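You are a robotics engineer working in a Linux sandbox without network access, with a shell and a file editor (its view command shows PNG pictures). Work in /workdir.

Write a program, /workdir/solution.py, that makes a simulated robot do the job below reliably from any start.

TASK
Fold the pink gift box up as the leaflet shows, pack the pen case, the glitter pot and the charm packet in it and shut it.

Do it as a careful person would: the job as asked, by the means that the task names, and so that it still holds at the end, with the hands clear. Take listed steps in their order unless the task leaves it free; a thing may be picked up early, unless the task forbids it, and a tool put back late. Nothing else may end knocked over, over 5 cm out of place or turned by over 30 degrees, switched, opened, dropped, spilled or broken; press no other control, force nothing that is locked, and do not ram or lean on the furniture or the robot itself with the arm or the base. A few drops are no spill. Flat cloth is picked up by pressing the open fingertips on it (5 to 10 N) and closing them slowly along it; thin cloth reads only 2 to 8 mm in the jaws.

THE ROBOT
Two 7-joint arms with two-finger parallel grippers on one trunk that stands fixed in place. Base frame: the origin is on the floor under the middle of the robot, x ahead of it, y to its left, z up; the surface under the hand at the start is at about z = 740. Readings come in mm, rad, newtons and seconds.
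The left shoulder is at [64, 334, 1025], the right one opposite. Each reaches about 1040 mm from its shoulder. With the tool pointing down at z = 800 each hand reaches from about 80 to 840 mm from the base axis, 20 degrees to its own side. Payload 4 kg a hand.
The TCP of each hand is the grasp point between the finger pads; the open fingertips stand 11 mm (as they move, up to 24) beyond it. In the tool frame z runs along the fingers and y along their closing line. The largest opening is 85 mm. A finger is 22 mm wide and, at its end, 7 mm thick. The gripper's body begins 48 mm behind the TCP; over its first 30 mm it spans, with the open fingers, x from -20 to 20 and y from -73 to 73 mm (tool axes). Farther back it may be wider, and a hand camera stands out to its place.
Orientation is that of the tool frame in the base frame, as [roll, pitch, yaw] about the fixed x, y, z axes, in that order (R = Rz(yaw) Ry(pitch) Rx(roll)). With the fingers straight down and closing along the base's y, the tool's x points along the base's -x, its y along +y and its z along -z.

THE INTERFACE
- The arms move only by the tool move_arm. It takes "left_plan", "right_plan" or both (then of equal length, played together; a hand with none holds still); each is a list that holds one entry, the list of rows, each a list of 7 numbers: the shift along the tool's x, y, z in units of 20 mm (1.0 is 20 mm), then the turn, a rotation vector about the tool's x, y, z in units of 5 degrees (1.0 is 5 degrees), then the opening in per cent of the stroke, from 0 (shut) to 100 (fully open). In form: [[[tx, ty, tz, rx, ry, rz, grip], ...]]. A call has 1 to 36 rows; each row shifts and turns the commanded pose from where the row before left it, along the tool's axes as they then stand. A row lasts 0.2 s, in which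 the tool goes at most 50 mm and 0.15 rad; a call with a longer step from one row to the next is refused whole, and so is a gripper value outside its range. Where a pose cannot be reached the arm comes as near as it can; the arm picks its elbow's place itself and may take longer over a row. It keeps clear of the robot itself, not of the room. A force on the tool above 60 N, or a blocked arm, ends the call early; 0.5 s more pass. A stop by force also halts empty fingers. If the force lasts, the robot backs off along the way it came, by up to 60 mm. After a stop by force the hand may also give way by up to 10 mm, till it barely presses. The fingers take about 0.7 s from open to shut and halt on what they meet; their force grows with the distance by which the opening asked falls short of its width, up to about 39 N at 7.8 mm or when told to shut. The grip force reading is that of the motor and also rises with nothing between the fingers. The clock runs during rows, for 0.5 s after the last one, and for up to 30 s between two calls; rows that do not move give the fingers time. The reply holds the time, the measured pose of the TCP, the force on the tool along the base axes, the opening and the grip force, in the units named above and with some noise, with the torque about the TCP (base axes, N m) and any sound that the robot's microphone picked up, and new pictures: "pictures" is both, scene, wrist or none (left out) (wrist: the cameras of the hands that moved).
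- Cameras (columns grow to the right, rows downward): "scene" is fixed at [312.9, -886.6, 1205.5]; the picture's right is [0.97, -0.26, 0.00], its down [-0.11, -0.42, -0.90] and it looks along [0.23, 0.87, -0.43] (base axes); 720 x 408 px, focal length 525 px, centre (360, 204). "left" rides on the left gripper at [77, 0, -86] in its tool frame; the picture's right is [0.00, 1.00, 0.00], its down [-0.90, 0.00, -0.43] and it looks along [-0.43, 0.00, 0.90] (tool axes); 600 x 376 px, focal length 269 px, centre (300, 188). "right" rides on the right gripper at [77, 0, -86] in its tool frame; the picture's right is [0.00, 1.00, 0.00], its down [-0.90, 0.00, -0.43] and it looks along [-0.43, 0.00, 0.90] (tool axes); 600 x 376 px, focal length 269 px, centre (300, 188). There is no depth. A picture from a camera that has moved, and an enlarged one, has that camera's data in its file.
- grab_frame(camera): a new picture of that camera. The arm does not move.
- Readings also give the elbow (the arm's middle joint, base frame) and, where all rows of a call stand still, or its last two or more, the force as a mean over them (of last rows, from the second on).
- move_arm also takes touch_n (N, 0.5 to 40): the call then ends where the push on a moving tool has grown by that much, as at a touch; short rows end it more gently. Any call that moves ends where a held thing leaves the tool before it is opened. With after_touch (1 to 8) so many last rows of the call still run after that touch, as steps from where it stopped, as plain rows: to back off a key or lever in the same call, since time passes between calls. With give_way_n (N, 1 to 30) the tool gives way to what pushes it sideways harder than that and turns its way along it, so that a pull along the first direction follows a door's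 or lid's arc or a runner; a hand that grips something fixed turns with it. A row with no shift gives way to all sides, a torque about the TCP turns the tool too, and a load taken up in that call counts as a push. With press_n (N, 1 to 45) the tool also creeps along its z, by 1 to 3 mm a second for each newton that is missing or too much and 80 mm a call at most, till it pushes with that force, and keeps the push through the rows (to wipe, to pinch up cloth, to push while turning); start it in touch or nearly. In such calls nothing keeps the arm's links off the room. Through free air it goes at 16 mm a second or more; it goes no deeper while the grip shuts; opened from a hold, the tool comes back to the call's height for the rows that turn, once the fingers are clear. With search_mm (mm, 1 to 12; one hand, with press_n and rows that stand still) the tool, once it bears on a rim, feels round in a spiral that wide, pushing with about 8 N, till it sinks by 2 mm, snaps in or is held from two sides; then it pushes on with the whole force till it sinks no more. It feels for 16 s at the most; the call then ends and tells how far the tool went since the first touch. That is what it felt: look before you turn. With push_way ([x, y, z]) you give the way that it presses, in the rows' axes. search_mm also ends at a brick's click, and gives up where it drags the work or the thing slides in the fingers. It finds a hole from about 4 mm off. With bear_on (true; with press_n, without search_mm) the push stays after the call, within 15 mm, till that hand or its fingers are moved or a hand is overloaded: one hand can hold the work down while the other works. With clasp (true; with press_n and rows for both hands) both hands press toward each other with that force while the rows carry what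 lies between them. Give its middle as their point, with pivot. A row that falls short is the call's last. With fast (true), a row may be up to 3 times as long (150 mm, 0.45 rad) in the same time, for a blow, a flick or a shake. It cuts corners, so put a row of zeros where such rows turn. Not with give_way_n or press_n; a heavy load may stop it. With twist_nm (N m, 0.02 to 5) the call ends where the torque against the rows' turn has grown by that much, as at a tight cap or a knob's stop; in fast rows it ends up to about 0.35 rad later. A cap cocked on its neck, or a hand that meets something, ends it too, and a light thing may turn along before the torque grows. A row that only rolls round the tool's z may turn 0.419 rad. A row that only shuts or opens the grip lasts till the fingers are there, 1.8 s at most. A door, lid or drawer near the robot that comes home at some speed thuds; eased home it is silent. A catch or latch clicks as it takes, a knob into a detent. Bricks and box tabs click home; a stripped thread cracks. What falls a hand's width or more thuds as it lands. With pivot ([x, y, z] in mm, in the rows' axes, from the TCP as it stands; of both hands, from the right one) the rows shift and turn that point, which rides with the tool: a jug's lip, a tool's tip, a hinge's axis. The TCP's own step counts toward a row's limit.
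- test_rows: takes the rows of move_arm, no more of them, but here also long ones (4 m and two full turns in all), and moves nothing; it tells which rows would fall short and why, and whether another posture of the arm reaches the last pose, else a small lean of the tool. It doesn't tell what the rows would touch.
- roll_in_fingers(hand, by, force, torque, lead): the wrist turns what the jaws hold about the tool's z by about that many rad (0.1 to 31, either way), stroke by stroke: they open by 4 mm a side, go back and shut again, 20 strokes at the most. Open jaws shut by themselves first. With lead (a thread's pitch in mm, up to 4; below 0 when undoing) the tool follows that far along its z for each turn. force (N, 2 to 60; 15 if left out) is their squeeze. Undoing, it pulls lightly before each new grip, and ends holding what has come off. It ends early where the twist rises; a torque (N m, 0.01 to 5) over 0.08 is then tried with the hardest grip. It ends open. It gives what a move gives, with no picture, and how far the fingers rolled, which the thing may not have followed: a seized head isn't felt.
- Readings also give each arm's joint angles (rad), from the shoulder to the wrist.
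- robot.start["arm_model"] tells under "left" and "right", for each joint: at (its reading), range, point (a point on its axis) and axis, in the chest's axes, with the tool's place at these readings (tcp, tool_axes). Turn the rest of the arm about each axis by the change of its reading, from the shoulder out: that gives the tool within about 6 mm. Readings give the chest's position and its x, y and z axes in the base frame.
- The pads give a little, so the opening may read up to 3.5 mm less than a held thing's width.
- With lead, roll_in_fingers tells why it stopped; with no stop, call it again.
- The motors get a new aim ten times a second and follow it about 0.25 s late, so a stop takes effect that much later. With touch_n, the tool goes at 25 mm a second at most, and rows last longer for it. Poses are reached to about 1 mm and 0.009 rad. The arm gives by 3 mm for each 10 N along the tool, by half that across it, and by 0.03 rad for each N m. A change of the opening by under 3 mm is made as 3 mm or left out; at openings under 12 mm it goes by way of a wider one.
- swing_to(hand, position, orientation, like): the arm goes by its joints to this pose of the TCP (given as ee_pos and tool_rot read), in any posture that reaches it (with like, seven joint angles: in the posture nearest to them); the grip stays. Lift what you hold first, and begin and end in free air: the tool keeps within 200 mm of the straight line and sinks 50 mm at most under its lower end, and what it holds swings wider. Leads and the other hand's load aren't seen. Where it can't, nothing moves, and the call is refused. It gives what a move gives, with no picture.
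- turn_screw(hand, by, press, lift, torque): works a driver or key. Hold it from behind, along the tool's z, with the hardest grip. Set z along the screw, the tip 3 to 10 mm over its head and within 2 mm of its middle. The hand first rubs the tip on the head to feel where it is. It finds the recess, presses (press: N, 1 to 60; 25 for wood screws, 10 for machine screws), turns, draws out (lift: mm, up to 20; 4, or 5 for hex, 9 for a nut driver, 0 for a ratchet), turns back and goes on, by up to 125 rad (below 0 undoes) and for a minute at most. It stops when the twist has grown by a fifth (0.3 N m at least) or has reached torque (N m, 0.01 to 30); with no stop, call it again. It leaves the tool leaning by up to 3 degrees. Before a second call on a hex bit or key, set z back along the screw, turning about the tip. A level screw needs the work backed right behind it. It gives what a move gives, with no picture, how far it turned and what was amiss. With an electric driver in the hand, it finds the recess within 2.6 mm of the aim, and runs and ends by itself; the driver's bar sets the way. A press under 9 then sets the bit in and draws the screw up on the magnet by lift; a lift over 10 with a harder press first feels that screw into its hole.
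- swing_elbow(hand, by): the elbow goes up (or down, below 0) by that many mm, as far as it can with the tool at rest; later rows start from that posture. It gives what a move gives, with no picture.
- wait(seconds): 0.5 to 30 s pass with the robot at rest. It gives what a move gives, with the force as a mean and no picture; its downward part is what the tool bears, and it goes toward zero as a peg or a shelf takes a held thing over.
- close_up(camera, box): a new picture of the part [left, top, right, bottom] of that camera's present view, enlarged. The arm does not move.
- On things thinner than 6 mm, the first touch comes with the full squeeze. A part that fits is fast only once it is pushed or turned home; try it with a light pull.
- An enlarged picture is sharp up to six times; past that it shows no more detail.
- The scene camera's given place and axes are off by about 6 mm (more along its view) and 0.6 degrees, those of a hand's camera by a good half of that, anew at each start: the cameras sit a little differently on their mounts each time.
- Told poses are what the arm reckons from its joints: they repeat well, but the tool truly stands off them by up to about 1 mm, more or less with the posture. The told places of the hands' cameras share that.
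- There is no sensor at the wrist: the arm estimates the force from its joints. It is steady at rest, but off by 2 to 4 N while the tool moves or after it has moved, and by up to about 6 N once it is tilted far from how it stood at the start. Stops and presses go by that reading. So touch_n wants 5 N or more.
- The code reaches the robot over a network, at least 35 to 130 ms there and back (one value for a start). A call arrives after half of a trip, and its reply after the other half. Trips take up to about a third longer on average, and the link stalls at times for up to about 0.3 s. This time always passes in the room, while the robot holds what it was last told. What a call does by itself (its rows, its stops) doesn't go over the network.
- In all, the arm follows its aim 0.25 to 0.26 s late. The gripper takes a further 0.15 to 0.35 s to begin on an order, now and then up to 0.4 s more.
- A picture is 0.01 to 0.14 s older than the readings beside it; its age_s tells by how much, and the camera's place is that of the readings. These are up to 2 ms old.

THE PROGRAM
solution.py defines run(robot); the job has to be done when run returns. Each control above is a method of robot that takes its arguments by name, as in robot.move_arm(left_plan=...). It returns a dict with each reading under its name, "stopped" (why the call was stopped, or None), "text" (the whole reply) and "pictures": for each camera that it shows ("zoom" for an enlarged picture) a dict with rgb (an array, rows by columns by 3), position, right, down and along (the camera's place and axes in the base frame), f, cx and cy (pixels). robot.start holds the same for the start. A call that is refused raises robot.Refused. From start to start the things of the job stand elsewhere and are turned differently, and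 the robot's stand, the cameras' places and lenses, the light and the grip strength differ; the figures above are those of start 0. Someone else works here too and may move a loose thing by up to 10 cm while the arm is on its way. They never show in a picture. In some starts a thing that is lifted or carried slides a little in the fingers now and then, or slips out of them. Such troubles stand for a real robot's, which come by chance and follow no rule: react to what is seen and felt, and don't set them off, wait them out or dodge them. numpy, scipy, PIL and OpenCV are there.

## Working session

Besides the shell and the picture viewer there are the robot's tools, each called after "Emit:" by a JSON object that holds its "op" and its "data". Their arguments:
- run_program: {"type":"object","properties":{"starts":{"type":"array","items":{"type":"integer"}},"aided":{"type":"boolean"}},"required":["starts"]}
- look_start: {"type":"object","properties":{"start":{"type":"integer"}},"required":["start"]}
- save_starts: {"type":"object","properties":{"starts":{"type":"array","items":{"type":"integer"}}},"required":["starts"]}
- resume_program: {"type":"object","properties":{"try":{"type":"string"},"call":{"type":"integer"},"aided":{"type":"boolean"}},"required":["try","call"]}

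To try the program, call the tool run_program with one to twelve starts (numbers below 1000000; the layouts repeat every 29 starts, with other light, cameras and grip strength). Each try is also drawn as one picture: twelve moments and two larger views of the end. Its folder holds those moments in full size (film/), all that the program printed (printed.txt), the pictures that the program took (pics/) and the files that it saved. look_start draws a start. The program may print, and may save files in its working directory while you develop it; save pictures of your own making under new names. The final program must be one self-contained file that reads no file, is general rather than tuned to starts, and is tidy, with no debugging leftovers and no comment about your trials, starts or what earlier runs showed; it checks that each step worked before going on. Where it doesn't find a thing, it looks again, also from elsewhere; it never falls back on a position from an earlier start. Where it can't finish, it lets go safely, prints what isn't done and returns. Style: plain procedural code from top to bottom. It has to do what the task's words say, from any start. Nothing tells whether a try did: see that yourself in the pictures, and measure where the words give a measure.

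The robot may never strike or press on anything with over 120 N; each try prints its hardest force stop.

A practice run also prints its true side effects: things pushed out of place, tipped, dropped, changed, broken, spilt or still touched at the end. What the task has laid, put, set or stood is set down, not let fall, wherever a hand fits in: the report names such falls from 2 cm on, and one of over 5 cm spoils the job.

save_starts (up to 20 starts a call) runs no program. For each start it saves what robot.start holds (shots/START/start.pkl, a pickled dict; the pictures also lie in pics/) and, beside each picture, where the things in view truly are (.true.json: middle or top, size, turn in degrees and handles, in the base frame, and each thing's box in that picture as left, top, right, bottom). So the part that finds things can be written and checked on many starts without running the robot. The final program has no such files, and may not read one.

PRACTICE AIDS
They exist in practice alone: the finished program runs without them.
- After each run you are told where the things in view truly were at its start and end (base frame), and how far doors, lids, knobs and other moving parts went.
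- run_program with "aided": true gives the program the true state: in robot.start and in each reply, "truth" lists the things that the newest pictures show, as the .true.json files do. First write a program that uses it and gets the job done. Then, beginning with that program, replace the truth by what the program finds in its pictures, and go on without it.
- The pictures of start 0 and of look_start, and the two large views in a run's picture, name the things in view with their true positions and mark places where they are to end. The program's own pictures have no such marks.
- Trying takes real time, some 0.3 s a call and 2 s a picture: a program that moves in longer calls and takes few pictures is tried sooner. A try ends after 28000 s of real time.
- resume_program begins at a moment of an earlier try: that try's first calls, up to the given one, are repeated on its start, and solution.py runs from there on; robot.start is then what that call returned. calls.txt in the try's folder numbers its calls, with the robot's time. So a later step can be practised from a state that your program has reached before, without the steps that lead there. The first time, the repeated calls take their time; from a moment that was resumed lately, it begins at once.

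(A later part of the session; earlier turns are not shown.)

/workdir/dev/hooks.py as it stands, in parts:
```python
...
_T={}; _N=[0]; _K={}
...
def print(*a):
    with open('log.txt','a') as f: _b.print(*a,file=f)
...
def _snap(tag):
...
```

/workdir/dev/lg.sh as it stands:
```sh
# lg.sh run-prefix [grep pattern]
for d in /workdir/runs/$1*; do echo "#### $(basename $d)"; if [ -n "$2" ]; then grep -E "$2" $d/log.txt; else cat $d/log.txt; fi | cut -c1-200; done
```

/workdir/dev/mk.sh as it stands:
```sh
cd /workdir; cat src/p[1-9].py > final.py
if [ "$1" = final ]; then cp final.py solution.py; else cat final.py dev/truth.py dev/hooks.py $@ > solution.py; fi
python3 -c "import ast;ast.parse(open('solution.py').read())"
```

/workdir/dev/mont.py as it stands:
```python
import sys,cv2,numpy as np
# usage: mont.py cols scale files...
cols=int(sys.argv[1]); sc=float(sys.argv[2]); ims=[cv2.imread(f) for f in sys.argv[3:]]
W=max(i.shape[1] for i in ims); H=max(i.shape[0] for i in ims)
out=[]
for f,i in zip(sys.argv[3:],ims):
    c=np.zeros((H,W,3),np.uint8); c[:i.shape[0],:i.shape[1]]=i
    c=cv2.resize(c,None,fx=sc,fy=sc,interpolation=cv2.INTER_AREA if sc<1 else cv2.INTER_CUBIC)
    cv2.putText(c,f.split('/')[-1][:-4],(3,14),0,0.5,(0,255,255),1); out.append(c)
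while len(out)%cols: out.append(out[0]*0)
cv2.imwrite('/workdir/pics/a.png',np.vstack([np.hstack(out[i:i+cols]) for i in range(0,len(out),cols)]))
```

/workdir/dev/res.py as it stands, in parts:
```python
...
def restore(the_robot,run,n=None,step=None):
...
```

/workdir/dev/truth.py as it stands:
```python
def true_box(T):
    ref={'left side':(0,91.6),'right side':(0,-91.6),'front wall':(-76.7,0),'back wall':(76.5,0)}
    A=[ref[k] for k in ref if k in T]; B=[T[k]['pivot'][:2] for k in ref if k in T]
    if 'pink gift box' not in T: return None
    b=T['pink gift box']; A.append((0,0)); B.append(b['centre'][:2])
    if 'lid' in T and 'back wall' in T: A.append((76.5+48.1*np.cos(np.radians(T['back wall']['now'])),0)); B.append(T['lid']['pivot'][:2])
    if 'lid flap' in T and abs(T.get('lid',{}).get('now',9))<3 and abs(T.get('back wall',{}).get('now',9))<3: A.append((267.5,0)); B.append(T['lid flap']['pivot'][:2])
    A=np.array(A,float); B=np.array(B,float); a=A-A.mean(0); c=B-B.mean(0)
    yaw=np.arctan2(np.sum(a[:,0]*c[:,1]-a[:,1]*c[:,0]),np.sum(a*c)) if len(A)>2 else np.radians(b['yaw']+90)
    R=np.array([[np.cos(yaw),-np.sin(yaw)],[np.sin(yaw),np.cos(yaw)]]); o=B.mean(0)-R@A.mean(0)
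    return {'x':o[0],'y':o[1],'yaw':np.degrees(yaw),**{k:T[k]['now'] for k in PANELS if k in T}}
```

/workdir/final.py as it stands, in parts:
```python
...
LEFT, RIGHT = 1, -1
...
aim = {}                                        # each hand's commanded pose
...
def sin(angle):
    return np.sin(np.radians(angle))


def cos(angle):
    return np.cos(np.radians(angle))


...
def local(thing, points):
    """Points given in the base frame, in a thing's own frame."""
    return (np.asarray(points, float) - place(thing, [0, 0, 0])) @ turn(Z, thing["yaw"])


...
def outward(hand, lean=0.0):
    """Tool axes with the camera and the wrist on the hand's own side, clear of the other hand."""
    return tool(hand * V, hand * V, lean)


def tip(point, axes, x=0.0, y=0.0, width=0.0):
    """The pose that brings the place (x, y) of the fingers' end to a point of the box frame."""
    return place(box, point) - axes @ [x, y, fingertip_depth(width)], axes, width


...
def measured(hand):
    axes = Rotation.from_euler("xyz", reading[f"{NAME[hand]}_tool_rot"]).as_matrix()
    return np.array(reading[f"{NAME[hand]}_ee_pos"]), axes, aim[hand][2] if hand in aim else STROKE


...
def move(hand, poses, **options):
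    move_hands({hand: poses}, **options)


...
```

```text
truly, at the start (base frame, mm): pink gift box middle [502.0, -21.0, 741.0], turned -121.0 degrees; pen case middle [375.0, 339.0, 749.0], turned 111.0 degrees; pink gift box inside top [503.0, -22.0, 743.0], turned -121.0 degrees; glitter pot middle [402.0, -235.0, 750.0], turned -114.0 degrees; charm packet middle [481.0, -255.0, 749.0], turned -58.0 degrees; pink gift box right lid wing middle [620.0, -213.0, 741.0], turned to 0.0 degrees (shut 90.0, open 0.0); pink gift box right back ear middle [529.0, -171.0, 741.0], turned to 0.0 degrees (shut 90.0, open 0.0); pink gift box left front ear middle [473.0, 131.0, 741.0], turned to -0.0 degrees (shut 90.0, open 0.0); pink gift box left side middle [561.0, 79.0, 741.0], turned to 0.0 degrees (shut 90.0, open 0.0); pink gift box right side middle [443.0, -120.0, 741.0], turned to 0.0 degrees (shut 90.0, open 0.0); pink gift box front wall middle [415.0, 30.0, 741.0], turned to -0.0 degrees (shut 90.0, open 0.0); pink gift box wall top middle [392.0, 44.0, 741.0], turned to -0.0 degrees (shut 90.0, open 0.0); folded purple t-shirt middle [780.0, -429.0, 771.0], turned -89.0 degrees; pink gift box inner wall middle [369.0, 58.0, 741.0], turned to 0.0 degrees (shut 90.0, open 0.0); pink gift box left back ear middle [647.0, 27.0, 741.0], turned to 0.0 degrees (shut 90.0, open 0.0); pink gift box lid middle [671.0, -121.0, 741.0], turned to 0.0 degrees (shut 90.0, open 0.0)
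truly, at the end (base frame, mm): pink gift box left lid wing middle [422.0, 71.0, 768.0], turned to 90.0 degrees (shut 90.0, open 0.0); pink gift box left side middle [417.0, 75.0, 766.0], turned to 91.3 degrees (shut 90.0, open 0.0); pink gift box right side middle [414.0, -107.0, 766.0], turned to 91.4 degrees (shut 90.0, open 0.0); pink gift box lid middle [422.0, -16.0, 786.0], turned to 94.8 degrees (shut 90.0, open 0.0); pink gift box wall top middle [342.0, -15.0, 789.0], turned to 91.8 degrees (shut 90.0, open 0.0); pink gift box inner wall middle [346.0, -15.0, 766.0], turned to 87.3 degrees (shut 90.0, open 0.0); pink gift box lid flap middle [350.0, -15.0, 764.0], turned to 84.8 degrees (shut 90.0, open 0.0); pink gift box front wall middle [338.0, -15.0, 766.0], turned to 89.4 degrees (shut 90.0, open 0.0); pink gift box back wall middle [493.0, -17.0, 766.0], turned to 87.6 degrees (shut 90.0, open 0.0)
truly, parts that move: pink gift box right lid wing turns from 90 (shut) to 0 (open) degrees: 0 at the start, 0 to 156.1 on the way, 93 at the end; pink gift box right back ear turns from 90 (shut) to 0 (open) degrees: 0 at the start, -78.2 to 158.8 on the way, 90.8 at the end; pink gift box left front ear turns from 90 (shut) to 0 (open) degrees: -0 at the start, -78.2 to 160.9 on the way, 89.6 at the end; pink gift box left side turns from 90 (shut) to 0 (open) degrees: 0 at the start, -0.1 to 160.7 on the way, 91.3 at the end; pink gift box right side turns from 90 (shut) to 0 (open) degrees: 0 at the start, -0.1 to 160.7 on the way, 91.4 at the end; pink gift box front wall turns from 90 (shut) to 0 (open) degrees: -0 at the start, -0 to 91.3 on the way, 89.4 at the end; pink gift box wall top turns from 90 (shut) to 0 (open) degrees: -0 at the start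, -0 to 98 on the way, 91.8 at the end; pink gift box inner wall turns from 90 (shut) to 0 (open) degrees: 0 at the start, 0 to 108.7 on the way, 87.3 at the end

start 95: the program ran to its end; ended at 1044 s after 438 calls; force stops 0; side effects: none; picture: runs/070_start95/film.png
truly, at the start (base frame, mm): pink gift box middle [469.0, -149.0, 741.0], turned -109.0 degrees; pen case middle [497.0, 142.0, 749.0], turned 52.0 degrees; pink gift box inside top [470.0, -149.0, 743.0], turned -109.0 degrees; glitter pot middle [380.0, -391.0, 750.0], turned -57.0 degrees; charm packet middle [473.0, -405.0, 749.0], turned -92.0 degrees; pink gift box left side middle [507.0, -40.0, 741.0], turned to 0.0 degrees (shut 90.0, open 0.0); pink gift box left back ear middle [602.0, -73.0, 741.0], turned to 0.0 degrees (shut 90.0, open 0.0); pink gift box left front ear middle [410.0, -6.0, 741.0], turned to -0.0 degrees (shut 90.0, open 0.0); pink gift box right back ear middle [525.0, -291.0, 741.0], turned to 0.0 degrees (shut 90.0, open 0.0); pink gift box right side middle [431.0, -258.0, 741.0], turned to 0.0 degrees (shut 90.0, open 0.0); pink gift box left lid wing middle [692.0, -115.0, 741.0], turned to 0.0 degrees (shut 90.0, open 0.0); pink gift box back wall middle [564.0, -182.0, 741.0], turned to -0.0 degrees (shut 90.0, open 0.0); pink gift box front wall middle [374.0, -115.0, 741.0], turned to -0.0 degrees (shut 90.0, open 0.0); pink gift box wall top middle [348.0, -106.0, 741.0], turned to -0.0 degrees (shut 90.0, open 0.0); pink gift box right lid wing middle [622.0, -314.0, 741.0], turned to 0.0 degrees (shut 90.0, open 0.0); pink gift box right front ear middle [334.0, -224.0, 741.0], turned to -0.0 degrees (shut 90.0, open 0.0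)
truly, at the end (base frame, mm): pink gift box right lid wing middle [418.0, -234.0, 768.0], turned to 93.4 degrees (shut 90.0, open 0.0); pink gift box left lid wing middle [420.0, -61.0, 768.0], turned to 89.9 degrees (shut 90.0, open 0.0); pink gift box right side middle [413.0, -239.0, 766.0], turned to 91.0 degrees (shut 90.0, open 0.0); pink gift box left side middle [416.0, -57.0, 766.0], turned to 91.4 degrees (shut 90.0, open 0.0); pink gift box lid middle [421.0, -148.0, 787.0], turned to 94.7 degrees (shut 90.0, open 0.0); pink gift box wall top middle [341.0, -147.0, 789.0], turned to 92.1 degrees (shut 90.0, open 0.0); pink gift box inner wall middle [345.0, -147.0, 766.0], turned to 87.0 degrees (shut 90.0, open 0.0); pink gift box lid flap middle [349.0, -147.0, 764.0], turned to 85.0 degrees (shut 90.0, open 0.0); pink gift box back wall middle [492.0, -149.0, 766.0], turned to 87.5 degrees (shut 90.0, open 0.0); pink gift box front wall middle [338.0, -147.0, 766.0], turned to 89.4 degrees (shut 90.0, open 0.0)
truly, parts that move: pink gift box left side turns from 90 (shut) to 0 (open) degrees: 0 at the start, -0.1 to 160.5 on the way, 91.4 at the end; pink gift box left back ear turns from 90 (shut) to 0 (open) degrees: 0 at the start, -77.7 to 157.7 on the way, 90.2 at the end; pink gift box left front ear turns from 90 (shut) to 0 (open) degrees: -0 at the start, -77.7 to 170.8 on the way, 89.6 at the end; pink gift box right back ear turns from 90 (shut) to 0 (open) degrees: 0 at the start, -78.8 to 159.2 on the way, 89.7 at the end; pink gift box right side turns from 90 (shut) to 0 (open) degrees: 0 at the start, -0.1 to 160.9 on the way, 91 at the end; pink gift box left lid wing turns from 90 (shut) to 0 (open) degrees: 0 at the start,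 0 to 152.4 on the way, 89.9 at the end; pink gift box back wall turns from 90 (shut) to 0 (open) degrees: -0 at the start, -0.2 to 90.6 on the way, 87.5 at the end; pink gift box front wall turns from 90 (shut) to 0 (open) degrees: -0 at the start, -0 to 91 on the way, 89.4 at the end

start 96: the program ran to its end; ended at 1061 s after 444 calls; force stops 0; side effects: none; picture: runs/070_start96/film.png
truly, at the start (base frame, mm): pink gift box middle [450.0, 100.0, 741.0], turned -54.0 degrees; pen case middle [421.0, 348.0, 749.0], turned -72.0 degrees; pink gift box inside top [452.0, 101.0, 743.0], turned -54.0 degrees; glitter pot middle [417.0, -193.0, 750.0], turned -94.0 degrees; charm packet middle [542.0, -189.0, 749.0], turned -79.0 degrees; pink gift box left back ear middle [465.0, 252.0, 741.0], turned to 0.0 degrees (shut 90.0, open 0.0); pink gift box left lid wing middle [551.0, 301.0, 741.0], turned to 0.0 degrees (shut 90.0, open 0.0); pink gift box left side middle [383.0, 194.0, 741.0], turned to 0.0 degrees (shut 90.0, open 0.0); pink gift box back wall middle [532.0, 158.0, 741.0], turned to -0.0 degrees (shut 90.0, open 0.0); pink gift box lid middle [610.0, 214.0, 741.0], turned to 0.0 degrees (shut 90.0, open 0.0); pink gift box lid flap middle [684.0, 267.0, 741.0], turned to 0.0 degrees (shut 90.0, open 0.0); pink gift box left front ear middle [300.0, 134.0, 741.0], turned to -0.0 degrees (shut 90.0, open 0.0); pink gift box right front ear middle [434.0, -54.0, 741.0], turned to -0.0 degrees (shut 90.0, open 0.0); pink gift box right back ear middle [599.0, 64.0, 741.0], turned to 0.0 degrees (shut 90.0, open 0.0); pink gift box right lid wing middle [674.0, 130.0, 741.0], turned to 0.0 degrees (shut 90.0, open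 0.0); pink gift box front wall middle [368.0, 41.0, 741.0], turned to -0.0 degrees (shut 90.0, open 0.0)
truly, at the end (base frame, mm): pink gift box right lid wing middle [407.0, 11.0, 769.0], turned to 90.0 degrees (shut 90.0, open 0.0); pink gift box left lid wing middle [405.0, 184.0, 769.0], turned to 94.2 degrees (shut 90.0, open 0.0); pink gift box right side middle [403.0, 7.0, 766.0], turned to 91.2 degrees (shut 90.0, open 0.0); pink gift box left side middle [401.0, 189.0, 766.0], turned to 91.1 degrees (shut 90.0, open 0.0); pink gift box lid middle [409.0, 98.0, 788.0], turned to 93.9 degrees (shut 90.0, open 0.0); pink gift box wall top middle [328.0, 98.0, 789.0], turned to 91.9 degrees (shut 90.0, open 0.0); pink gift box lid flap middle [336.0, 98.0, 766.0], turned to 85.8 degrees (shut 90.0, open 0.0); pink gift box inner wall middle [332.0, 98.0, 766.0], turned to 87.2 degrees (shut 90.0, open 0.0); pink gift box front wall middle [325.0, 97.0, 766.0], turned to 89.4 degrees (shut 90.0, open 0.0); pink gift box back wall middle [479.0, 99.0, 766.0], turned to 87.6 degrees (shut 90.0, open 0.0)
truly, parts that move: pink gift box left back ear turns from 90 (shut) to 0 (open) degrees: 0 at the start, -78.9 to 158 on the way, 90.9 at the end; pink gift box left lid wing turns from 90 (shut) to 0 (open) degrees: 0 at the start, 0 to 158.1 on the way, 94.2 at the end; pink gift box left side turns from 90 (shut) to 0 (open) degrees: 0 at the start, -0.1 to 161.1 on the way, 91.1 at the end; pink gift box back wall turns from 90 (shut) to 0 (open) degrees: -0 at the start, -0.2 to 90.6 on the way, 87.6 at the end; pink gift box lid turns from 90 (shut) to 0 (open) degrees: 0 at the start, -5.2 to 93.9 on the way, 93.9 at the end; pink gift box lid flap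 turns from 90 (shut) to 0 (open) degrees: 0 at the start, 0 to 105 on the way, 85.8 at the end; pink gift box left front ear turns from 90 (shut) to 0 (open) degrees: -0 at the start, -78.9 to 161.5 on the way, 89.6 at the end; pink gift box right front ear turns from 90 (shut) to 0 (open) degrees: -0 at the start, -78.3 to 161.9 on the way, 89.6 at the end

start 97: the program ran to its end; ended at 1059 s after 436 calls; force stops 0; side effects: none; picture: runs/070_start97/film.png
truly, at the start (base frame, mm): pink gift box middle [450.0, 79.0, 741.0], turned -105.0 degrees; pen case middle [478.0, 390.0, 749.0], turned -48.0 degrees; pink gift box inside top [452.0, 78.0, 743.0], turned -105.0 degrees; glitter pot middle [395.0, -187.0, 750.0], turned -80.0 degrees; charm packet middle [492.0, -213.0, 749.0], turned -99.0 degrees; pink gift box left side middle [479.0, 191.0, 741.0], turned to 0.0 degrees (shut 90.0, open 0.0); pink gift box left back ear middle [576.0, 165.0, 741.0], turned to 0.0 degrees (shut 90.0, open 0.0); pink gift box left front ear middle [380.0, 216.0, 741.0], turned to -0.0 degrees (shut 90.0, open 0.0); pink gift box right back ear middle [518.0, -58.0, 741.0], turned to 0.0 degrees (shut 90.0, open 0.0); pink gift box left lid wing middle [670.0, 131.0, 741.0], turned to 0.0 degrees (shut 90.0, open 0.0); pink gift box right lid wing middle [617.0, -73.0, 741.0], turned to 0.0 degrees (shut 90.0, open 0.0); pink gift box right side middle [421.0, -33.0, 741.0], turned to 0.0 degrees (shut 90.0, open 0.0); pink gift box back wall middle [548.0, 53.0, 741.0], turned to -0.0 degrees (shut 90.0, open 0.0); pink gift box front wall middle [353.0, 104.0, 741.0], turned to -0.0 degrees (shut 90.0, open 0.0); pink gift box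 wall top middle [326.0, 111.0, 741.0], turned to -0.0 degrees (shut 90.0, open 0.0); pink gift box lid middle [640.0, 29.0, 741.0], turned to 0.0 degrees (shut 90.0, open 0.0)
truly, at the end (base frame, mm): pink gift box left lid wing middle [420.0, 165.0, 769.0], turned to 93.2 degrees (shut 90.0, open 0.0); pink gift box right lid wing middle [422.0, -8.0, 769.0], turned to 90.0 degrees (shut 90.0, open 0.0); pink gift box left side middle [415.0, 170.0, 766.0], turned to 91.3 degrees (shut 90.0, open 0.0); pink gift box right side middle [417.0, -12.0, 766.0], turned to 91.4 degrees (shut 90.0, open 0.0); pink gift box lid middle [423.0, 79.0, 787.0], turned to 94.3 degrees (shut 90.0, open 0.0); pink gift box wall top middle [343.0, 78.0, 789.0], turned to 92.0 degrees (shut 90.0, open 0.0); pink gift box lid flap middle [351.0, 78.0, 765.0], turned to 85.3 degrees (shut 90.0, open 0.0); pink gift box inner wall middle [346.0, 78.0, 766.0], turned to 87.2 degrees (shut 90.0, open 0.0); pink gift box back wall middle [494.0, 80.0, 766.0], turned to 87.5 degrees (shut 90.0, open 0.0); pink gift box front wall middle [339.0, 78.0, 766.0], turned to 89.4 degrees (shut 90.0, open 0.0)
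truly, parts that move: pink gift box left side turns from 90 (shut) to 0 (open) degrees: 0 at the start, -0.1 to 160.9 on the way, 91.3 at the end; pink gift box left back ear turns from 90 (shut) to 0 (open) degrees: 0 at the start, -78.7 to 159.9 on the way, 90.4 at the end; pink gift box left front ear turns from 90 (shut) to 0 (open) degrees: -0 at the start, -78.7 to 159.8 on the way, 89.6 at the end; pink gift box right back ear turns from 90 (shut) to 0 (open) degrees: 0 at the start, -78.1 to 158.3 on the way, 90.4 at the end; pink gift box left lid wing turns from 90 (shut) to 0 (open) degrees: 0 at the start, 0 to 156.5 on the way, 93.2 at the end; pink gift box right lid wing turns from 90 (shut) to 0 (open) degrees: 0 at the start, 0 to 155.8 on the way, 90 at the end; pink gift box right side turns from 90 (shut) to 0 (open) degrees: 0 at the start, -0.1 to 160.7 on the way, 91.4 at the end; pink gift box back wall turns from 90 (shut) to 0 (open) degrees: -0 at the start, -0.2 to 90.6 on the way, 87.5 at the end

start 98: the program ran to its end; ended at 1095 s after 468 calls; force stops 1, the hardest at 60 N; side effects: none; picture: runs/070_start98/film.png
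truly, at the start (base frame, mm): pink gift box middle [394.0, -50.0, 741.0], turned -101.0 degrees; pen case middle [343.0, 191.0, 749.0], turned -143.0 degrees; pink gift box inside top [396.0, -51.0, 743.0], turned -101.0 degrees; glitter pot middle [369.0, -388.0, 750.0], turned -101.0 degrees; charm packet middle [449.0, -416.0, 749.0], turned -107.0 degrees; pink gift box left back ear middle [514.0, 44.0, 741.0], turned to 0.0 degrees (shut 90.0, open 0.0); pink gift box left lid wing middle [610.0, 15.0, 741.0], turned to 0.0 degrees (shut 90.0, open 0.0); pink gift box left side middle [416.0, 63.0, 741.0], turned to 0.0 degrees (shut 90.0, open 0.0); pink gift box back wall middle [493.0, -69.0, 741.0], turned to -0.0 degrees (shut 90.0, open 0.0); pink gift box lid middle [587.0, -87.0, 741.0], turned to 0.0 degrees (shut 90.0, open 0.0); pink gift box left front ear middle [315.0, 82.0, 741.0], turned to -0.0 degrees (shut 90.0, open 0.0); pink gift box lid flap middle [676.0, -105.0, 741.0], turned to 0.0 degrees (shut 90.0, open 0.0); pink gift box front wall middle [295.0, -31.0, 741.0], turned to -0.0 degrees (shut 90.0, open 0.0); purple t-shirt middle [723.0, 339.0, 773.0], its own corners (two of the hem, then the upper outer ends) [[708.0, 295.0, 741.0], [704.0, 350.0, 741.0], [704.0, 438.0, 741.0], [775.0, 294.0, 741.0]], the middle of its top edge [725.0, 369.0, 797.0], 19% lying open; pink gift box right back ear middle [471.0, -183.0, 741.0], turned to 0.0 degrees (shut 90.0, open 0.0); pink gift box right lid wing middle [570.0, -191.0, 741.0], turned to 0.0 degrees (shut 90.0, open 0.0)
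truly, at the end (base frame, mm): pink gift box right lid wing middle [377.0, -163.0, 769.0], turned to 92.9 degrees (shut 90.0, open 0.0); pink gift box left lid wing middle [378.0, 10.0, 769.0], turned to 89.4 degrees (shut 90.0, open 0.0); pink gift box right side middle [372.0, -168.0, 766.0], turned to 91.4 degrees (shut 90.0, open 0.0); pink gift box left side middle [374.0, 14.0, 766.0], turned to 89.9 degrees (shut 90.0, open 0.0); pink gift box lid middle [380.0, -77.0, 787.0], turned to 94.1 degrees (shut 90.0, open 0.0); pink gift box wall top middle [299.0, -77.0, 789.0], turned to 92.5 degrees (shut 90.0, open 0.0); pink gift box lid flap middle [308.0, -77.0, 766.0], turned to 85.6 degrees (shut 90.0, open 0.0); pink gift box inner wall middle [303.0, -77.0, 766.0], turned to 86.6 degrees (shut 90.0, open 0.0); pink gift box back wall middle [450.0, -78.0, 766.0], turned to 87.5 degrees (shut 90.0, open 0.0); pink gift box front wall middle [296.0, -77.0, 766.0], turned to 89.4 degrees (shut 90.0, open 0.0)
truly, parts that move: pink gift box left back ear turns from 90 (shut) to 0 (open) degrees: 0 at the start, -78.3 to 156.6 on the way, 90.1 at the end; pink gift box left lid wing turns from 90 (shut) to 0 (open) degrees: 0 at the start, 0 to 154.4 on the way, 89.4 at the end; pink gift box left side turns from 90 (shut) to 0 (open) degrees: 0 at the start, -0.1 to 160.7 on the way, 89.9 at the end; pink gift box back wall turns from 90 (shut) to 0 (open) degrees: -0 at the start, -0.2 to 90.6 on the way, 87.5 at the end; pink gift box lid turns from 90 (shut) to 0 (open) degrees: 0 at the start, -4.8 to 94.1 on the way, 94.1 at the end; pink gift box left front ear turns from 90 (shut) to 0 (open) degrees: -0 at the start, -78.3 to 104.9 on the way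, 89.6 at the end; pink gift box lid flap turns from 90 (shut) to 0 (open) degrees: 0 at the start, 0 to 105.3 on the way, 85.6 at the end; pink gift box front wall turns from 90 (shut) to 0 (open) degrees: -0 at the start, -0 to 91.6 on the way, 89.4 at the end

start 101: the program ran to its end; ended at 1071 s after 459 calls; force stops 0; side effects: none; picture: runs/070_start101/film.png
truly, at the start (base frame, mm): pink gift box middle [401.0, 5.0, 741.0], turned -100.0 degrees; pen case middle [432.0, 288.0, 749.0], turned -160.0 degrees; pink gift box inside top [402.0, 5.0, 743.0], turned -100.0 degrees; glitter pot middle [368.0, -254.0, 750.0], turned -70.0 degrees; charm packet middle [469.0, -225.0, 749.0], turned -103.0 degrees; pink gift box right back ear middle [478.0, -127.0, 741.0], turned to 0.0 degrees (shut 90.0, open 0.0); pink gift box right lid wing middle [578.0, -134.0, 741.0], turned to 0.0 degrees (shut 90.0, open 0.0); pink gift box left side middle [421.0, 119.0, 741.0], turned to 0.0 degrees (shut 90.0, open 0.0); pink gift box left back ear middle [520.0, 101.0, 741.0], turned to 0.0 degrees (shut 90.0, open 0.0); pink gift box right side middle [380.0, -109.0, 741.0], turned to 0.0 degrees (shut 90.0, open 0.0); pink gift box left front ear middle [321.0, 137.0, 741.0], turned to -0.0 degrees (shut 90.0, open 0.0); pink gift box back wall middle [500.0, -13.0, 741.0], turned to -0.0 degrees (shut 90.0, open 0.0); pink gift box front wall middle [301.0, 23.0, 741.0], turned to -0.0 degrees (shut 90.0, open 0.0); pink gift box left lid wing middle [616.0, 73.0, 741.0], turned to 0.0 degrees (shut 90.0, open 0.0); pink gift box lid middle [594.0, -30.0, 741.0], turned to 0.0 degrees (shut 90.0, open 0.0); pink gift box wall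 top middle [275.0, 28.0, 741.0], turned to -0.0 degrees (shut 90.0, open 0.0)
truly, at the end (base frame, mm): pink gift box right lid wing middle [381.0, -81.0, 768.0], turned to 90.0 degrees (shut 90.0, open 0.0); pink gift box left lid wing middle [379.0, 92.0, 769.0], turned to 94.1 degrees (shut 90.0, open 0.0); pink gift box right side middle [376.0, -85.0, 766.0], turned to 91.4 degrees (shut 90.0, open 0.0); pink gift box left side middle [375.0, 97.0, 766.0], turned to 90.9 degrees (shut 90.0, open 0.0); pink gift box lid middle [382.0, 6.0, 787.0], turned to 94.4 degrees (shut 90.0, open 0.0); pink gift box wall top middle [302.0, 5.0, 789.0], turned to 92.0 degrees (shut 90.0, open 0.0); pink gift box inner wall middle [306.0, 5.0, 766.0], turned to 87.1 degrees (shut 90.0, open 0.0); pink gift box back wall middle [453.0, 7.0, 766.0], turned to 87.6 degrees (shut 90.0, open 0.0); pink gift box front wall middle [299.0, 5.0, 766.0], turned to 89.4 degrees (shut 90.0, open 0.0)
truly, parts that move: pink gift box right back ear turns from 90 (shut) to 0 (open) degrees: 0 at the start, -78.2 to 158.4 on the way, 90.9 at the end; pink gift box right lid wing turns from 90 (shut) to 0 (open) degrees: 0 at the start, 0 to 155.5 on the way, 90 at the end; pink gift box left side turns from 90 (shut) to 0 (open) degrees: 0 at the start, -0.1 to 161 on the way, 90.9 at the end; pink gift box left back ear turns from 90 (shut) to 0 (open) degrees: 0 at the start, -78.9 to 159.3 on the way, 91 at the end; pink gift box right side turns from 90 (shut) to 0 (open) degrees: 0 at the start, -0.1 to 160.7 on the way, 91.4 at the end; pink gift box left front ear turns from 90 (shut) to 0 (open) degrees: -0 at the start, -78.9 to 158.2 on the way, 89.6 at the end; pink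 gift box back wall turns from 90 (shut) to 0 (open) degrees: -0 at the start, -0.3 to 90.6 on the way, 87.6 at the end; pink gift box front wall turns from 90 (shut) to 0 (open) degrees: -0 at the start, -0 to 91.3 on the way, 89.4 at the end
```

```bash
cd /workdir; bash dev/lg.sh 070 '^[a-zN]|BAD|NONE|held thing|trouble|gripped' | cut -c1-170; python3 dev/mont.py 2>&1 | tail -1
```

```text
#### 070_start101
   gripped pen case 29.2 lean 0
pack the glitter pot: the glitter pot is not in the fingers
   s1 trouble t=870 2.0 1.0 0 {'RLW': 90.0, 'BW': 42.3, 'LLW': 94.2, 'LF': 53.1} F [-0. -1.  0.] [1. 0. 1.] w 10.5/0
   gripped glitter pot 43.7 lean 0
   gripped charm packet 49.1 lean 0
  v57 pen case NONE
  v58 glitter pot NONE
  v59 charm packet NONE
#### 070_start87
  v24 pen case NONE
   gripped pen case 29.6 lean 0
   gripped glitter pot 43.5 lean 0
   gripped charm packet 49.3 lean 0
  v54 pen case NONE
  v55 glitter pot NONE
  v56 charm packet NONE
#### 070_start88
   gripped pen case 29.2 lean 0
   gripped glitter pot 43.5 lean 0
   gripped charm packet 49.1 lean 0
  v54 pen case NONE
  v55 glitter pot NONE
  v56 charm packet NONE
#### 070_start89
   gripped pen case 29.5 lean 0
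   gripped glitter pot 43.6 lean 0
   gripped charm packet 49.3 lean 0
  v52 pen case NONE
  v53 glitter pot NONE
  v54 charm packet NONE
#### 070_start90
  v38 pen case NONE
   gripped pen case 28.3 lean 0
   gripped glitter pot 43.7 lean 0
   gripped charm packet 48.9 lean 0
  v54 pen case NONE
  v55 glitter pot NONE
  v56 charm packet NONE
#### 070_start92
turn the right ears in: a move ended early: stopped in row 15 (left hand): the force on the tool passed its limit at 60 N (the readings are from after the stop); the comm
   s1 trouble t=241 14.0 9.0 1 {'LBE': -45.0, 'LS': 95.9, 'LFE': -45.0, 'RS': 85.9, 'RBE': -44.3, 'RFE': 108.1} F [-2.  1.  2.] [ 0. -1.  2.] w
   gripped pen case 29.7 lean 0
   gripped glitter pot 43.5 lean 0
   gripped charm packet 49.1 lean 0
   TEXT stopped in row 9 (left hand): the held thing left the tool; the commanded pose is now the measured one
  v60 pen case NONE
  v61 glitter pot NONE
  v62 charm packet NONE
#### 070_start93
  v26 charm packet NONE
   gripped pen case 28.8 lean 0
   gripped glitter pot 43.2 lean 0
   gripped charm packet 48.0 lean 0
  v52 pen case NONE
  v53 glitter pot NONE
  v54 charm packet NONE
#### 070_start94
   gripped pen case 29.2 lean 0
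   gripped glitter pot 43.6 lean 0
   gripped charm packet 48.8 lean 0
  v52 pen case NONE
  v53 glitter pot NONE
  v54 charm packet NONE
#### 070_start95
   TEXT stopped in row 13 (left hand): the held thing left the tool; the commanded pose is now the measured one
   gripped pen case 29.1 lean 0
   gripped glitter pot 43.5 lean 0
   gripped charm packet 49.3 lean 0
  v52 pen case NONE
  v53 glitter pot NONE
  v54 charm packet NONE
#### 070_start96
  v21 t=392 n=1 BAD (433,100,0.7) err [  0.3  -1.9 -20.5] FW=5/12 WT=24/12
  v22 t=392 n=1 BAD (403,100,0.7) err [-29.7  -1.9 -20.5]
  v27 charm packet NONE
   gripped pen case 29.1 lean 0
   gripped glitter pot 43.7 lean 0
   gripped charm packet 49.3 lean 0
   TEXT stopped in row 9 (left hand): the held thing left the tool; the commanded pose is now the measured one
  v55 pen case NONE
  v56 glitter pot NONE
  v57 charm packet NONE
#### 070_start97
   gripped pen case 29.2 lean 0
   gripped glitter pot 43.2 lean 0
   gripped charm packet 49.2 lean 0
  v52 pen case NONE
  v53 glitter pot NONE
  v54 charm packet NONE
#### 070_start98
turn the left ears in: a move ended early: stopped in row 15 (right hand): the force on the tool passed its limit at 60 N (the readings are from after the stop); the comm
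   s1 trouble t=299 18.0 -7.0 -2 {'LBE': -44.6, 'LS': 88.1, 'LFE': 101.6, 'RBE': 92.9, 'RS': 88.4, 'RFE': 95.1} F [ 1. -0.  2.] [-1.  1. -0.] w
   gripped pen case 29.3 lean 0
   gripped glitter pot 43.2 lean 0
   gripped charm packet 49.3 lean 0
  v60 pen case NONE
  v61 glitter pot NONE
  v62 charm packet NONE
IndexError: list index out of range
```

```bash
cd /workdir && ls pics | head -50; ls runs | head -12; ls runs/00[1-3]*/ runs/00[1-3]*/pics | head -60
```

```text
a.png
all.png
b.png
002_start0
003_start0
004_start12
005_start12
006_start12
007_start12
008_start12
009_start12
009_start13
009_start14
009_start41
009_start42
runs/002_start0/:
calls.txt
film
film.png
pics
printed.txt
solution.py

runs/002_start0/pics:
000_left.json
000_left.png
000_right.json
000_right.png
000_scene.json
000_scene.png
001_zoom.json
001_zoom.png
002_zoom.json
002_zoom.png
003_zoom.json
003_zoom.png
004_zoom.json
004_zoom.png
005_zoom.json
005_zoom.png
006_zoom.json
006_zoom.png
007_zoom.json
007_zoom.png
008_zoom.json
008_zoom.png

runs/003_start0/:
calls.txt
film
film.png
pics
printed.txt
solution.py

runs/003_start0/pics:
000_left.json
000_left.png
000_right.json
000_right.png
000_scene.json
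000_scene.png
001_left.json
001_left.png
002_zoom.json
002_zoom.png
003_zoom.json
003_zoom.png
004_zoom.json
004_zoom.png
007_zoom.json
007_zoom.png
019_zoom.json
019_zoom.png
031_scene.json
```

```bash
cd /workdir && python3 dev/mont.py 4 0.5 runs/002_start0/pics/00[1-8]_zoom.png && python3 -c "
from PIL import Image;print(Image.open('pics/a.png').size)"
```

```text
(1440, 408)
```

View /workdir/pics/a.png

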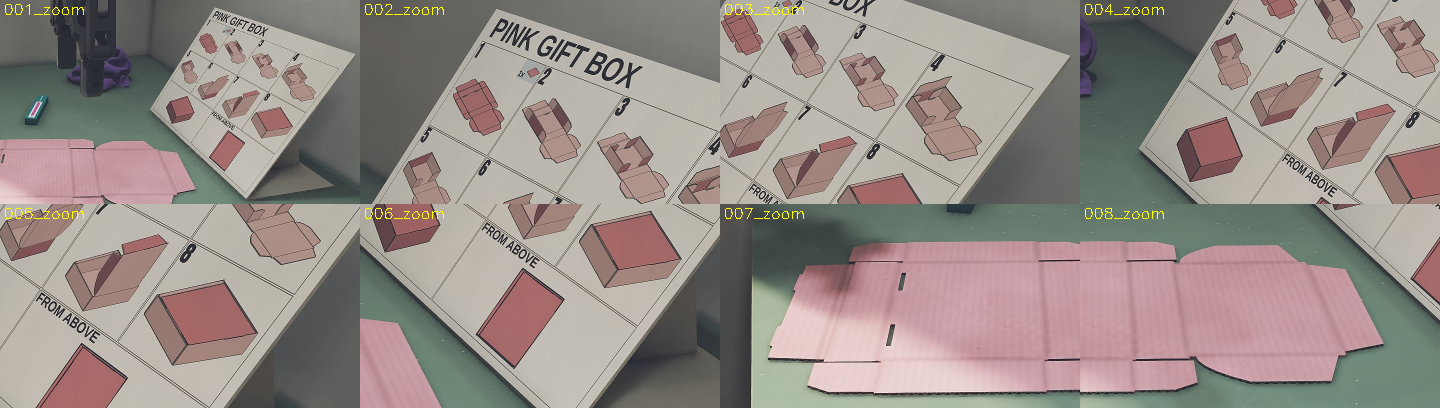

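```bash
cd /workdir && grep -n -B6 -A8 "passed its limit" runs/070_start92/log.txt | cut -c1-260; grep -n -B6 -A8 "passed its limit" runs/070_start98/log.txt | cut -c1-260; grep -n -B14 -A2 "60 N" runs/070_start92/calls.txt | cut -c1-220 | head -40; awk 'length>120' final.py
```

```text
19-== stand the left side up t=151.2 [1]
20-  v12 t=168 n=1 ok (441,47,0.2) err [ 0.7 -1.6 -6.7]
21-   bite -> 9.2
22-  v13 t=214 n=2 ok (441,46,0.2) err [ 0.5 -1.1 -6.9] LS=98/96 LFE=-45/-45 LBE=-46/-45
23-== turn the right ears in t=214.0 [-1]
24-  v14 t=230 n=1 ok (441,46,0.2) err [ 0.7 -0.9 -7. ] RS=94/96
25:turn the right ears in: a move ended early: stopped in row 15 (left hand): the force on the tool passed its limit at 60 N (the readings are from after the stop); the commanded pose is now the measured one
26-   s1 trouble t=241 14.0 9.0 1 {'LBE': -45.0, 'LS': 95.9, 'LFE': -45.0, 'RS': 85.9, 'RBE': -44.3, 'RFE': 108.1} F [-2.  1.  2.] [ 0. -1.  2.] w
27-  v15 t=253 n=2 ok (453,51,2.1) err [ 2.3 -0.8 -5.3] RS=90/85 RFE=84/62
28-  v16 pen case (438,345,26) err -0.5 -1.1 -0.6 z=749 tilt=0
29-  v17 glitter pot (318,-188,0) err -1.7 -0.1 1.0 z=750 tilt=0
30-  v18 charm packet (395,-224,-25) err 0.9 0.4 0.5 z=749 tilt=0
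31-   clear_lane -> 46.6
32-  v19 t=289 n=2 ok (443,46,-0.1) err [ 0.9 -1.3 -7.2] RS=94/90
33-  v20 pen case (438,344,26) err -0.6 -1.6 -0.7 z=749 tilt=0
23-== turn the right ears in t=203.5 [-1]
24-  v14 t=219 n=1 ok (400,-76,-0.3) err [2.3 0.7 3.1] LBE=-44/-45 RS=95/96
25-  v15 t=244 n=1 ok (400,-75,-0.6) err [2.2 0.6 2.9] RS=88/88 RFE=90/95
26-  v16 t=274 n=2 ok (399,-75,-0.6) err [ 1.8 -0.1  3. ] RS=93/88 RFE=93/95 RBE=97/93
27-== turn the left ears in t=273.6 [1]
28-  v17 t=289 n=1 ok (399,-76,-0.5) err [ 2.  -0.8  3.1] LS=95/96 RFE=96/95
29:turn the left ears in: a move ended early: stopped in row 15 (right hand): the force on the tool passed its limit at 60 N (the readings are from after the stop); the commanded pose is now the measured one
30-   s1 trouble t=299 18.0 -7.0 -2 {'LBE': -44.6, 'LS': 88.1, 'LFE': 101.6, 'RBE': 92.9, 'RS': 88.4, 'RFE': 95.1} F [ 1. -0.  2.] [-1.  1. -0.] w
31-  v18 t=310 n=2 ok (418,-83,-3.5) err [4.4 0.2 0.3] LS=91/87 LFE=95/64 LBE=-47/-45 RFE=100/95
32-  v19 pen case (343,191,-53) err 0.1 0.3 -0.3 z=749 tilt=0
33-  v20 glitter pot (368,-389,0) err -1.5 -1.0 11.0 z=750 tilt=0
34-  v21 charm packet (447,-416,-18) err -1.7 0.2 -0.7 z=749 tilt=0
35-   clear_lane -> -75.2
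36-  v22 t=350 n=2 ok (402,-75,-0.6) err [2.1 0.7 2.9]
37-  v23 pen case (344,191,-53) err 0.8 0.1 -0.2 z=749 tilt=0
```

```bash
cd /workdir && for r in 054 055 057 061 070; do for d in runs/${r}_*; do grep -H -A1 -E "ears in:|side up:" $d/log.txt | cut -c1-210 | sed 's/runs.//; s/.log.txt//; s/(the readings.*//' ; done; done; grep -n "" runs/070_start98/calls.txt | sed -n 95,125p | cut -c1-150
```

```text
055_start3:turn the left ears in: the box has been moved
055_start3-   s1 trouble t=301 -2.0 -0.0 0 {'LBE': -44.4, 'LS': 82.9, 'LFE': 92.5, 'RBE': 90.7, 'RS': 87.9, 'RFE': 99.9} F [-2.  1. -3.] [12. -8. 33.] w
057_start63:turn the right ears in: a move ended early: stopped in row 15 (left hand): the force on the tool passed its limit at 60 N 
057_start63-   s1 trouble t=245 19.0 12.0 1 {'LBE': -44.8, 'LS': 95.7, 'RS': 90.6, 'RFE': 67.7, 'RBE': -44.0, 'LFE': -44.7} F [0. 1. 1.] [-0.  1. -0.] w
061_start157:turn the left ears in: the box has been moved
061_start157-   s1 trouble t=320 -1.0 -0.0 0 {'LBE': -44.6, 'LS': 84.2, 'LFE': 97.1, 'RS': 87.9, 'RBE': 93.8, 'RFE': 95.1} F [-1.  2. -4.] [ 9. -9. 34.] w
061_start188:turn the right ears in: the box has been moved
061_start188-   s1 trouble t=251 -1.0 1.0 0 {'LBE': -44.9, 'LS': 95.9, 'LFE': -44.9, 'RBE': -44.5, 'RS': 84.0, 'RFE': 96.2} F [ 9.  7. 31.] [-2. -1. -1.] w
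061_start91:turn the right ears in: the box has been moved
061_start91-   s1 trouble t=255 -1.0 -1.0 0 {'RS': 82.8, 'RFE': 98.5, 'RBE': -44.0, 'LS': 95.7, 'LFE': -44.7, 'LBE': -44.8} F [ 8.  8. 33.] [-1.  2.  0.] w
070_start92:turn the right ears in: a move ended early: stopped in row 15 (left hand): the force on the tool passed its limit at 60 N 
070_start92-   s1 trouble t=241 14.0 9.0 1 {'LBE': -45.0, 'LS': 95.9, 'LFE': -45.0, 'RS': 85.9, 'RBE': -44.3, 'RFE': 108.1} F [-2.  1.  2.] [ 0. -1.  2.] w
070_start98:turn the left ears in: a move ended early: stopped in row 15 (right hand): the force on the tool passed its limit at 60 N 
070_start98-   s1 trouble t=299 18.0 -7.0 -2 {'LBE': -44.6, 'LS': 88.1, 'LFE': 101.6, 'RBE': 92.9, 'RS': 88.4, 'RFE': 95.1} F [ 1. -0.  2.] [-1.  1. -0.] w
95:95 240.4 s move_arm
96:96 241.4 s move_arm
97:97 244.0 s swing_to
98:98 244.1 s grab_frame
99:99 246.2 s swing_to
100:100 248.2 s move_arm
101:101 251.6 s move_arm
102:102 255.3 s move_arm
103:103 262.9 s wait
104:104 266.1 s move_arm
105:105 267.1 s move_arm
106:106 269.0 s swing_to
107:107 270.4 s move_arm
108:108 271.6 s move_arm
109:109 273.6 s swing_to
110:110 273.7 s grab_frame
111:111 273.8 s grab_frame
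112:112 276.5 s swing_to
113:113 282.3 s move_arm
114:114 284.3 s move_arm
115:115 285.5 s move_arm
116:116 286.9 s move_arm
117:117 288.1 s move_arm
118:118 288.9 s swing_to
119:119 289.0 s grab_frame
120:120 291.0 s swing_to
121:121 292.2 s move_arm
122:122 295.6 s move_arm
123:123 299.1 s move_arm
124:124 299.2 s grab_frame
125:125 300.1 s move_arm
```

```bash
cd /workdir && cat dev/res.py dev/x4.py dev/ed.py; cat dev/dry.py
```

```text
# ---- resume helper
def restore(the_robot,run,n=None,step=None):
    global robot
    robot=the_robot
    first=_pk.load(open('/workdir/shots/12/start.pkl','rb'))
    for k in('arm_model','chest position','chest axes'):
        if k not in robot.start: robot.start[k]=first[k]
    note(robot.start)
    d=_pk.load(open(f'/workdir/runs/{run}/'+(f'v{n:03d}.pkl' if n else f'state_{step}.pkl'),'rb'))
    box.clear(); box.update(d['box']); mount.update(d['mount']); items.update(d.get('items',{}))
    for h in BOTH: aim[h]=(*measured(h)[:2],max(0,round(opening(h)-0.3)) if opening(h)>3 else 0.0)
    home.update(d.get('home',{})); warmth.update(d.get('warmth',{})); felt.update({h:force(h) for h in BOTH})
    if 'aim' in d: aim.update(d['aim']); doubts.extend(d['doubts']); reading['clicks']=d['clicks']
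def guarded(f,*a):
    try: print('RESULT',f(*a))
    except Trouble as t: print('TROUBLE',t); _snap('trouble'); clear_hands()
CNT=[0]
_sw=swing_lid_over
def swing_lid_over(rear):
    global _SNAP
    CNT[0]+=1
    if CNT[0]>2: raise SystemExit
    _SNAP=('swing_lid_over','swing_by_wall','tuck_flap','guide_lid') if CNT[0]>1 else ()
    _sw(rear)
_gl=guide_lid
def guide_lid(rear,stages):
    if CNT[0]>1: return _gl(rear,stages)
    _gl(rear,stages); wait(5); _gl(rear,stages[::-1]); raise Trouble('injected')
def run(r):
    try: restore(r,'061_start117',step='shut_the_lid'); guarded(attempt,'shut the lid',shut_lid)
    except SystemExit: pass
def sub(f,a,b):
    s=open(f).read(); assert s.count(a)==1,(f,a,s.count(a)); open(f,'w').write(s.replace(a,b))
def block(f,start,end,new):
    s=open(f).read(); a=s.index(start); b=s.index(end,a+1) if end else len(s); open(f,'w').write(s[:a]+new+s[b:])
p1,p2,p3,p4,p5=[f'/workdir/src/p{i}.py' for i in range(1,6)]
# dry run: checks reach (wrist distance) and wrist roll for every commanded pose
import sys,pickle,json,numpy as np,traceback,inspect
src=''.join(open(f'/workdir/src/p{i}.py').read() for i in range(1,10) if __import__('os').path.exists(f'/workdir/src/p{i}.py'))
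def dry(x0,y0,yaw,its,edge,tag):
    G={}; exec(src,G); st=pickle.load(open('/workdir/shots/12/start.pkl','rb'))
    Rot=G['Rotation']; worst={}; Q={1:np.array(st['left_joint angles']),-1:np.array(st['right_joint angles'])}
    lim=np.array(st['arm_model']['left']['range'])
    def where():
        n=[f.function for f in inspect.stack()[2:] if f.filename=='<string>' and f.function not in('move','move_hands','travel','rise','<listcomp>','attempt','run','<lambda>')]
        return '/'.join(n[::-1])
    def cloud(w):
        P=[]
        def bx(x,y,z): P.extend(np.stack(np.meshgrid(*[np.linspace(a,b,max(2,int((b-a)/9)+1)) for a,b in(x,y,z)]),-1).reshape(-1,3))
        bx((-11,11),(-12.6-w/2,12.6+w/2),(0,42)); bx((-18,18),(-35-w/3,35+w/3),(62,75)); bx((-18,18),(-61-w/7,61+w/7),(80,105)); bx((-53,-30),(-20,20),(105,143)); bx((65,95),(-22,22),(105,135))
        for z in range(110,340,12):
            for a in range(0,360,20): P.append(np.array([np.cos(np.radians(a)),np.sin(np.radians(a)),0])*(38 if z<190 else 48)+[0,0,z])
        return np.array(P)*[1,1,-1]+[0,0,24]
    CL={}; from scipy.spatial import cKDTree
    def check(h,p,R,w):
        if np.linalg.norm(P[1][0]-P[-1][0])<330:
            c=[P[k][0]+CL.setdefault(round(P[k][2]),None if round(P[k][2]) in CL else cloud(P[k][2]))@P[k][1].T for k in(1,-1)]
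            g=cKDTree(c[0]).query(c[1],distance_upper_bound=30)[0].min()
            if g<18: worst[(w,h,'gap')]=max(worst.get((w,h,'gap'),-1e9),-round(g))
        d=p-310*R[:,2]-np.array([64,h*334,1025]); r=np.linalg.norm(d)
        az=np.degrees(np.arctan2(R[1,0],R[0,0])-np.arctan2(-d[1],-d[0])); az=abs((az+180)%360-180)
        for k,bad,val in(('far',r>722,r),('near',r<280,-r),('roll',az<22,-az)):
            if bad and not w.startswith('survey/go_to_look'): worst[(w,h,k)]=max(worst.get((w,h,k),-1e9),round(val))
    class R:
        start=st; Refused=KeyError; pose={h:G['measured'].__call__ for h in ()}
        def reply(s):
            r={'text':'heard: click','stopped':None,'t':0}
            for h,n in G['NAME'].items():
                p,A,w=P[h]; r[n+'_ee_pos']=p; r[n+'_tool_rot']=Rot.from_matrix(A).as_euler('xyz'); r[n+'_gripper_width']=s.width or w or 5
                r[n+'_contact_force']=[0,0,max(0,767-p[2])*2]
            return r
        width=0
        def move_arm(s,pictures=None,**k):
            w=where()
            for h,n in G['NAME'].items():
                for row in k.get(n+'_plan',[[]])[0]:
                    assert np.linalg.norm(row[:3])<=2.5 and np.linalg.norm(row[3:6])*5<8.59 and 0<=row[6]<=100,row
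                    json.dumps(row); p,A,_=P[h]; P[h]=(p+A@row[:3]*20,A@Rot.from_rotvec(np.array(row[3:6])*5,degrees=True).as_matrix(),row[6]*.85); check(h,*P[h][:2],w)
            C[0]+=1; return s.reply()
        def swing_to(s,hand,position,orientation,like):
            h=1 if hand=='left' else -1; P[h]=(np.array(position),Rot.from_euler('xyz',orientation).as_matrix(),P[h][2]); check(h,*P[h][:2],where()+'~'); C[0]+=1; return s.reply()
        def wait(s,seconds): return s.reply()
    C=[0]; rob=R()
    P={h:(np.array(st[n+'_ee_pos']),Rot.from_euler('xyz',st[n+'_tool_rot']).as_matrix(),85) for h,n in G['NAME'].items()}
    G['box'].update(x=x0,y=y0,yaw=yaw)
    G.update(take_views=lambda hs:[0]*len(hs),make_view=lambda *a:0,colour_cast=lambda v:0,scan_box=lambda *a:0,locate_box=lambda v:True,scan_creases=lambda *a:0,fit_box=lambda *a,**k:True,table_edge=lambda v:edge)
    def spot(name,near,reach,views):
        if reach<200: rob.width=2*G['ITEMS'][name][1][:,1].max(); return dict(near)
        return dict(near) if name in G['items'] else dict(zip(('x','y','yaw'),its[name]))
    G['spot_item']=spot; G['felt'].update({1:np.zeros(3),-1:np.zeros(3)}); real=G['posture']; G['posture']=lambda h,p: (np.zeros(7),0) if inspect.stack()[1].function=='travel' else real(h,p)
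    G['run'](rob); print(tag,(x0,y0,yaw),'calls',C[0],{f'{w}:{h}:{k}':abs(v) for (w,h,k),v in worst.items()})
if __name__=='__main__':
    for s in map(int,sys.argv[1:]):
        T={e['name']:e for c in('scene','left','right') for e in json.load(open(f'/workdir/shots/{s}/pics/000_{c}.true.json'))['things']}
        b=T['pink gift box']; x0,y0=b['centre'][:2]
        dry(x0,y0,b['yaw']+90,{n:(*T[n]['centre'][:2],T[n]['yaw']+(90 if n=='pen case' else 0)) for n in('pen case','glitter pot','charm packet')},x0-(254 if x0>560 else 240),s)
```

```bash
cd /workdir && cat > dev/x5.py <<'E'
def run(r):
    restore(r,'070_start98',n=17); hand=LEFT; end=-1
    def swept(angle, radius=40, up=14):
        return tip([end * (73.2 + radius * cos(angle)), hand * (91.6 - radius * sin(angle)), up], outward(hand))
    aim[hand]=swept(-75,48)
    try:
        move(hand,[swept(a) for a in np.linspace(-60,140,16)[:9]],step=15); _snap('47')
        for a in np.arange(60,141,6.67):
            move(hand,[swept(a)],step=15); _snap(f'{a:.0f}')
            print('      ',{k:_T[k]['now'] for k in('left side','left front ear') if k in _T},(local(box,measured(hand)[0])-local(box,aim[hand][0])).round(1))
    except Trouble as t: print(t); _snap('t')
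E
bash dev/mk.sh dev/res.py dev/x5.py
```

```text
(no output)
```

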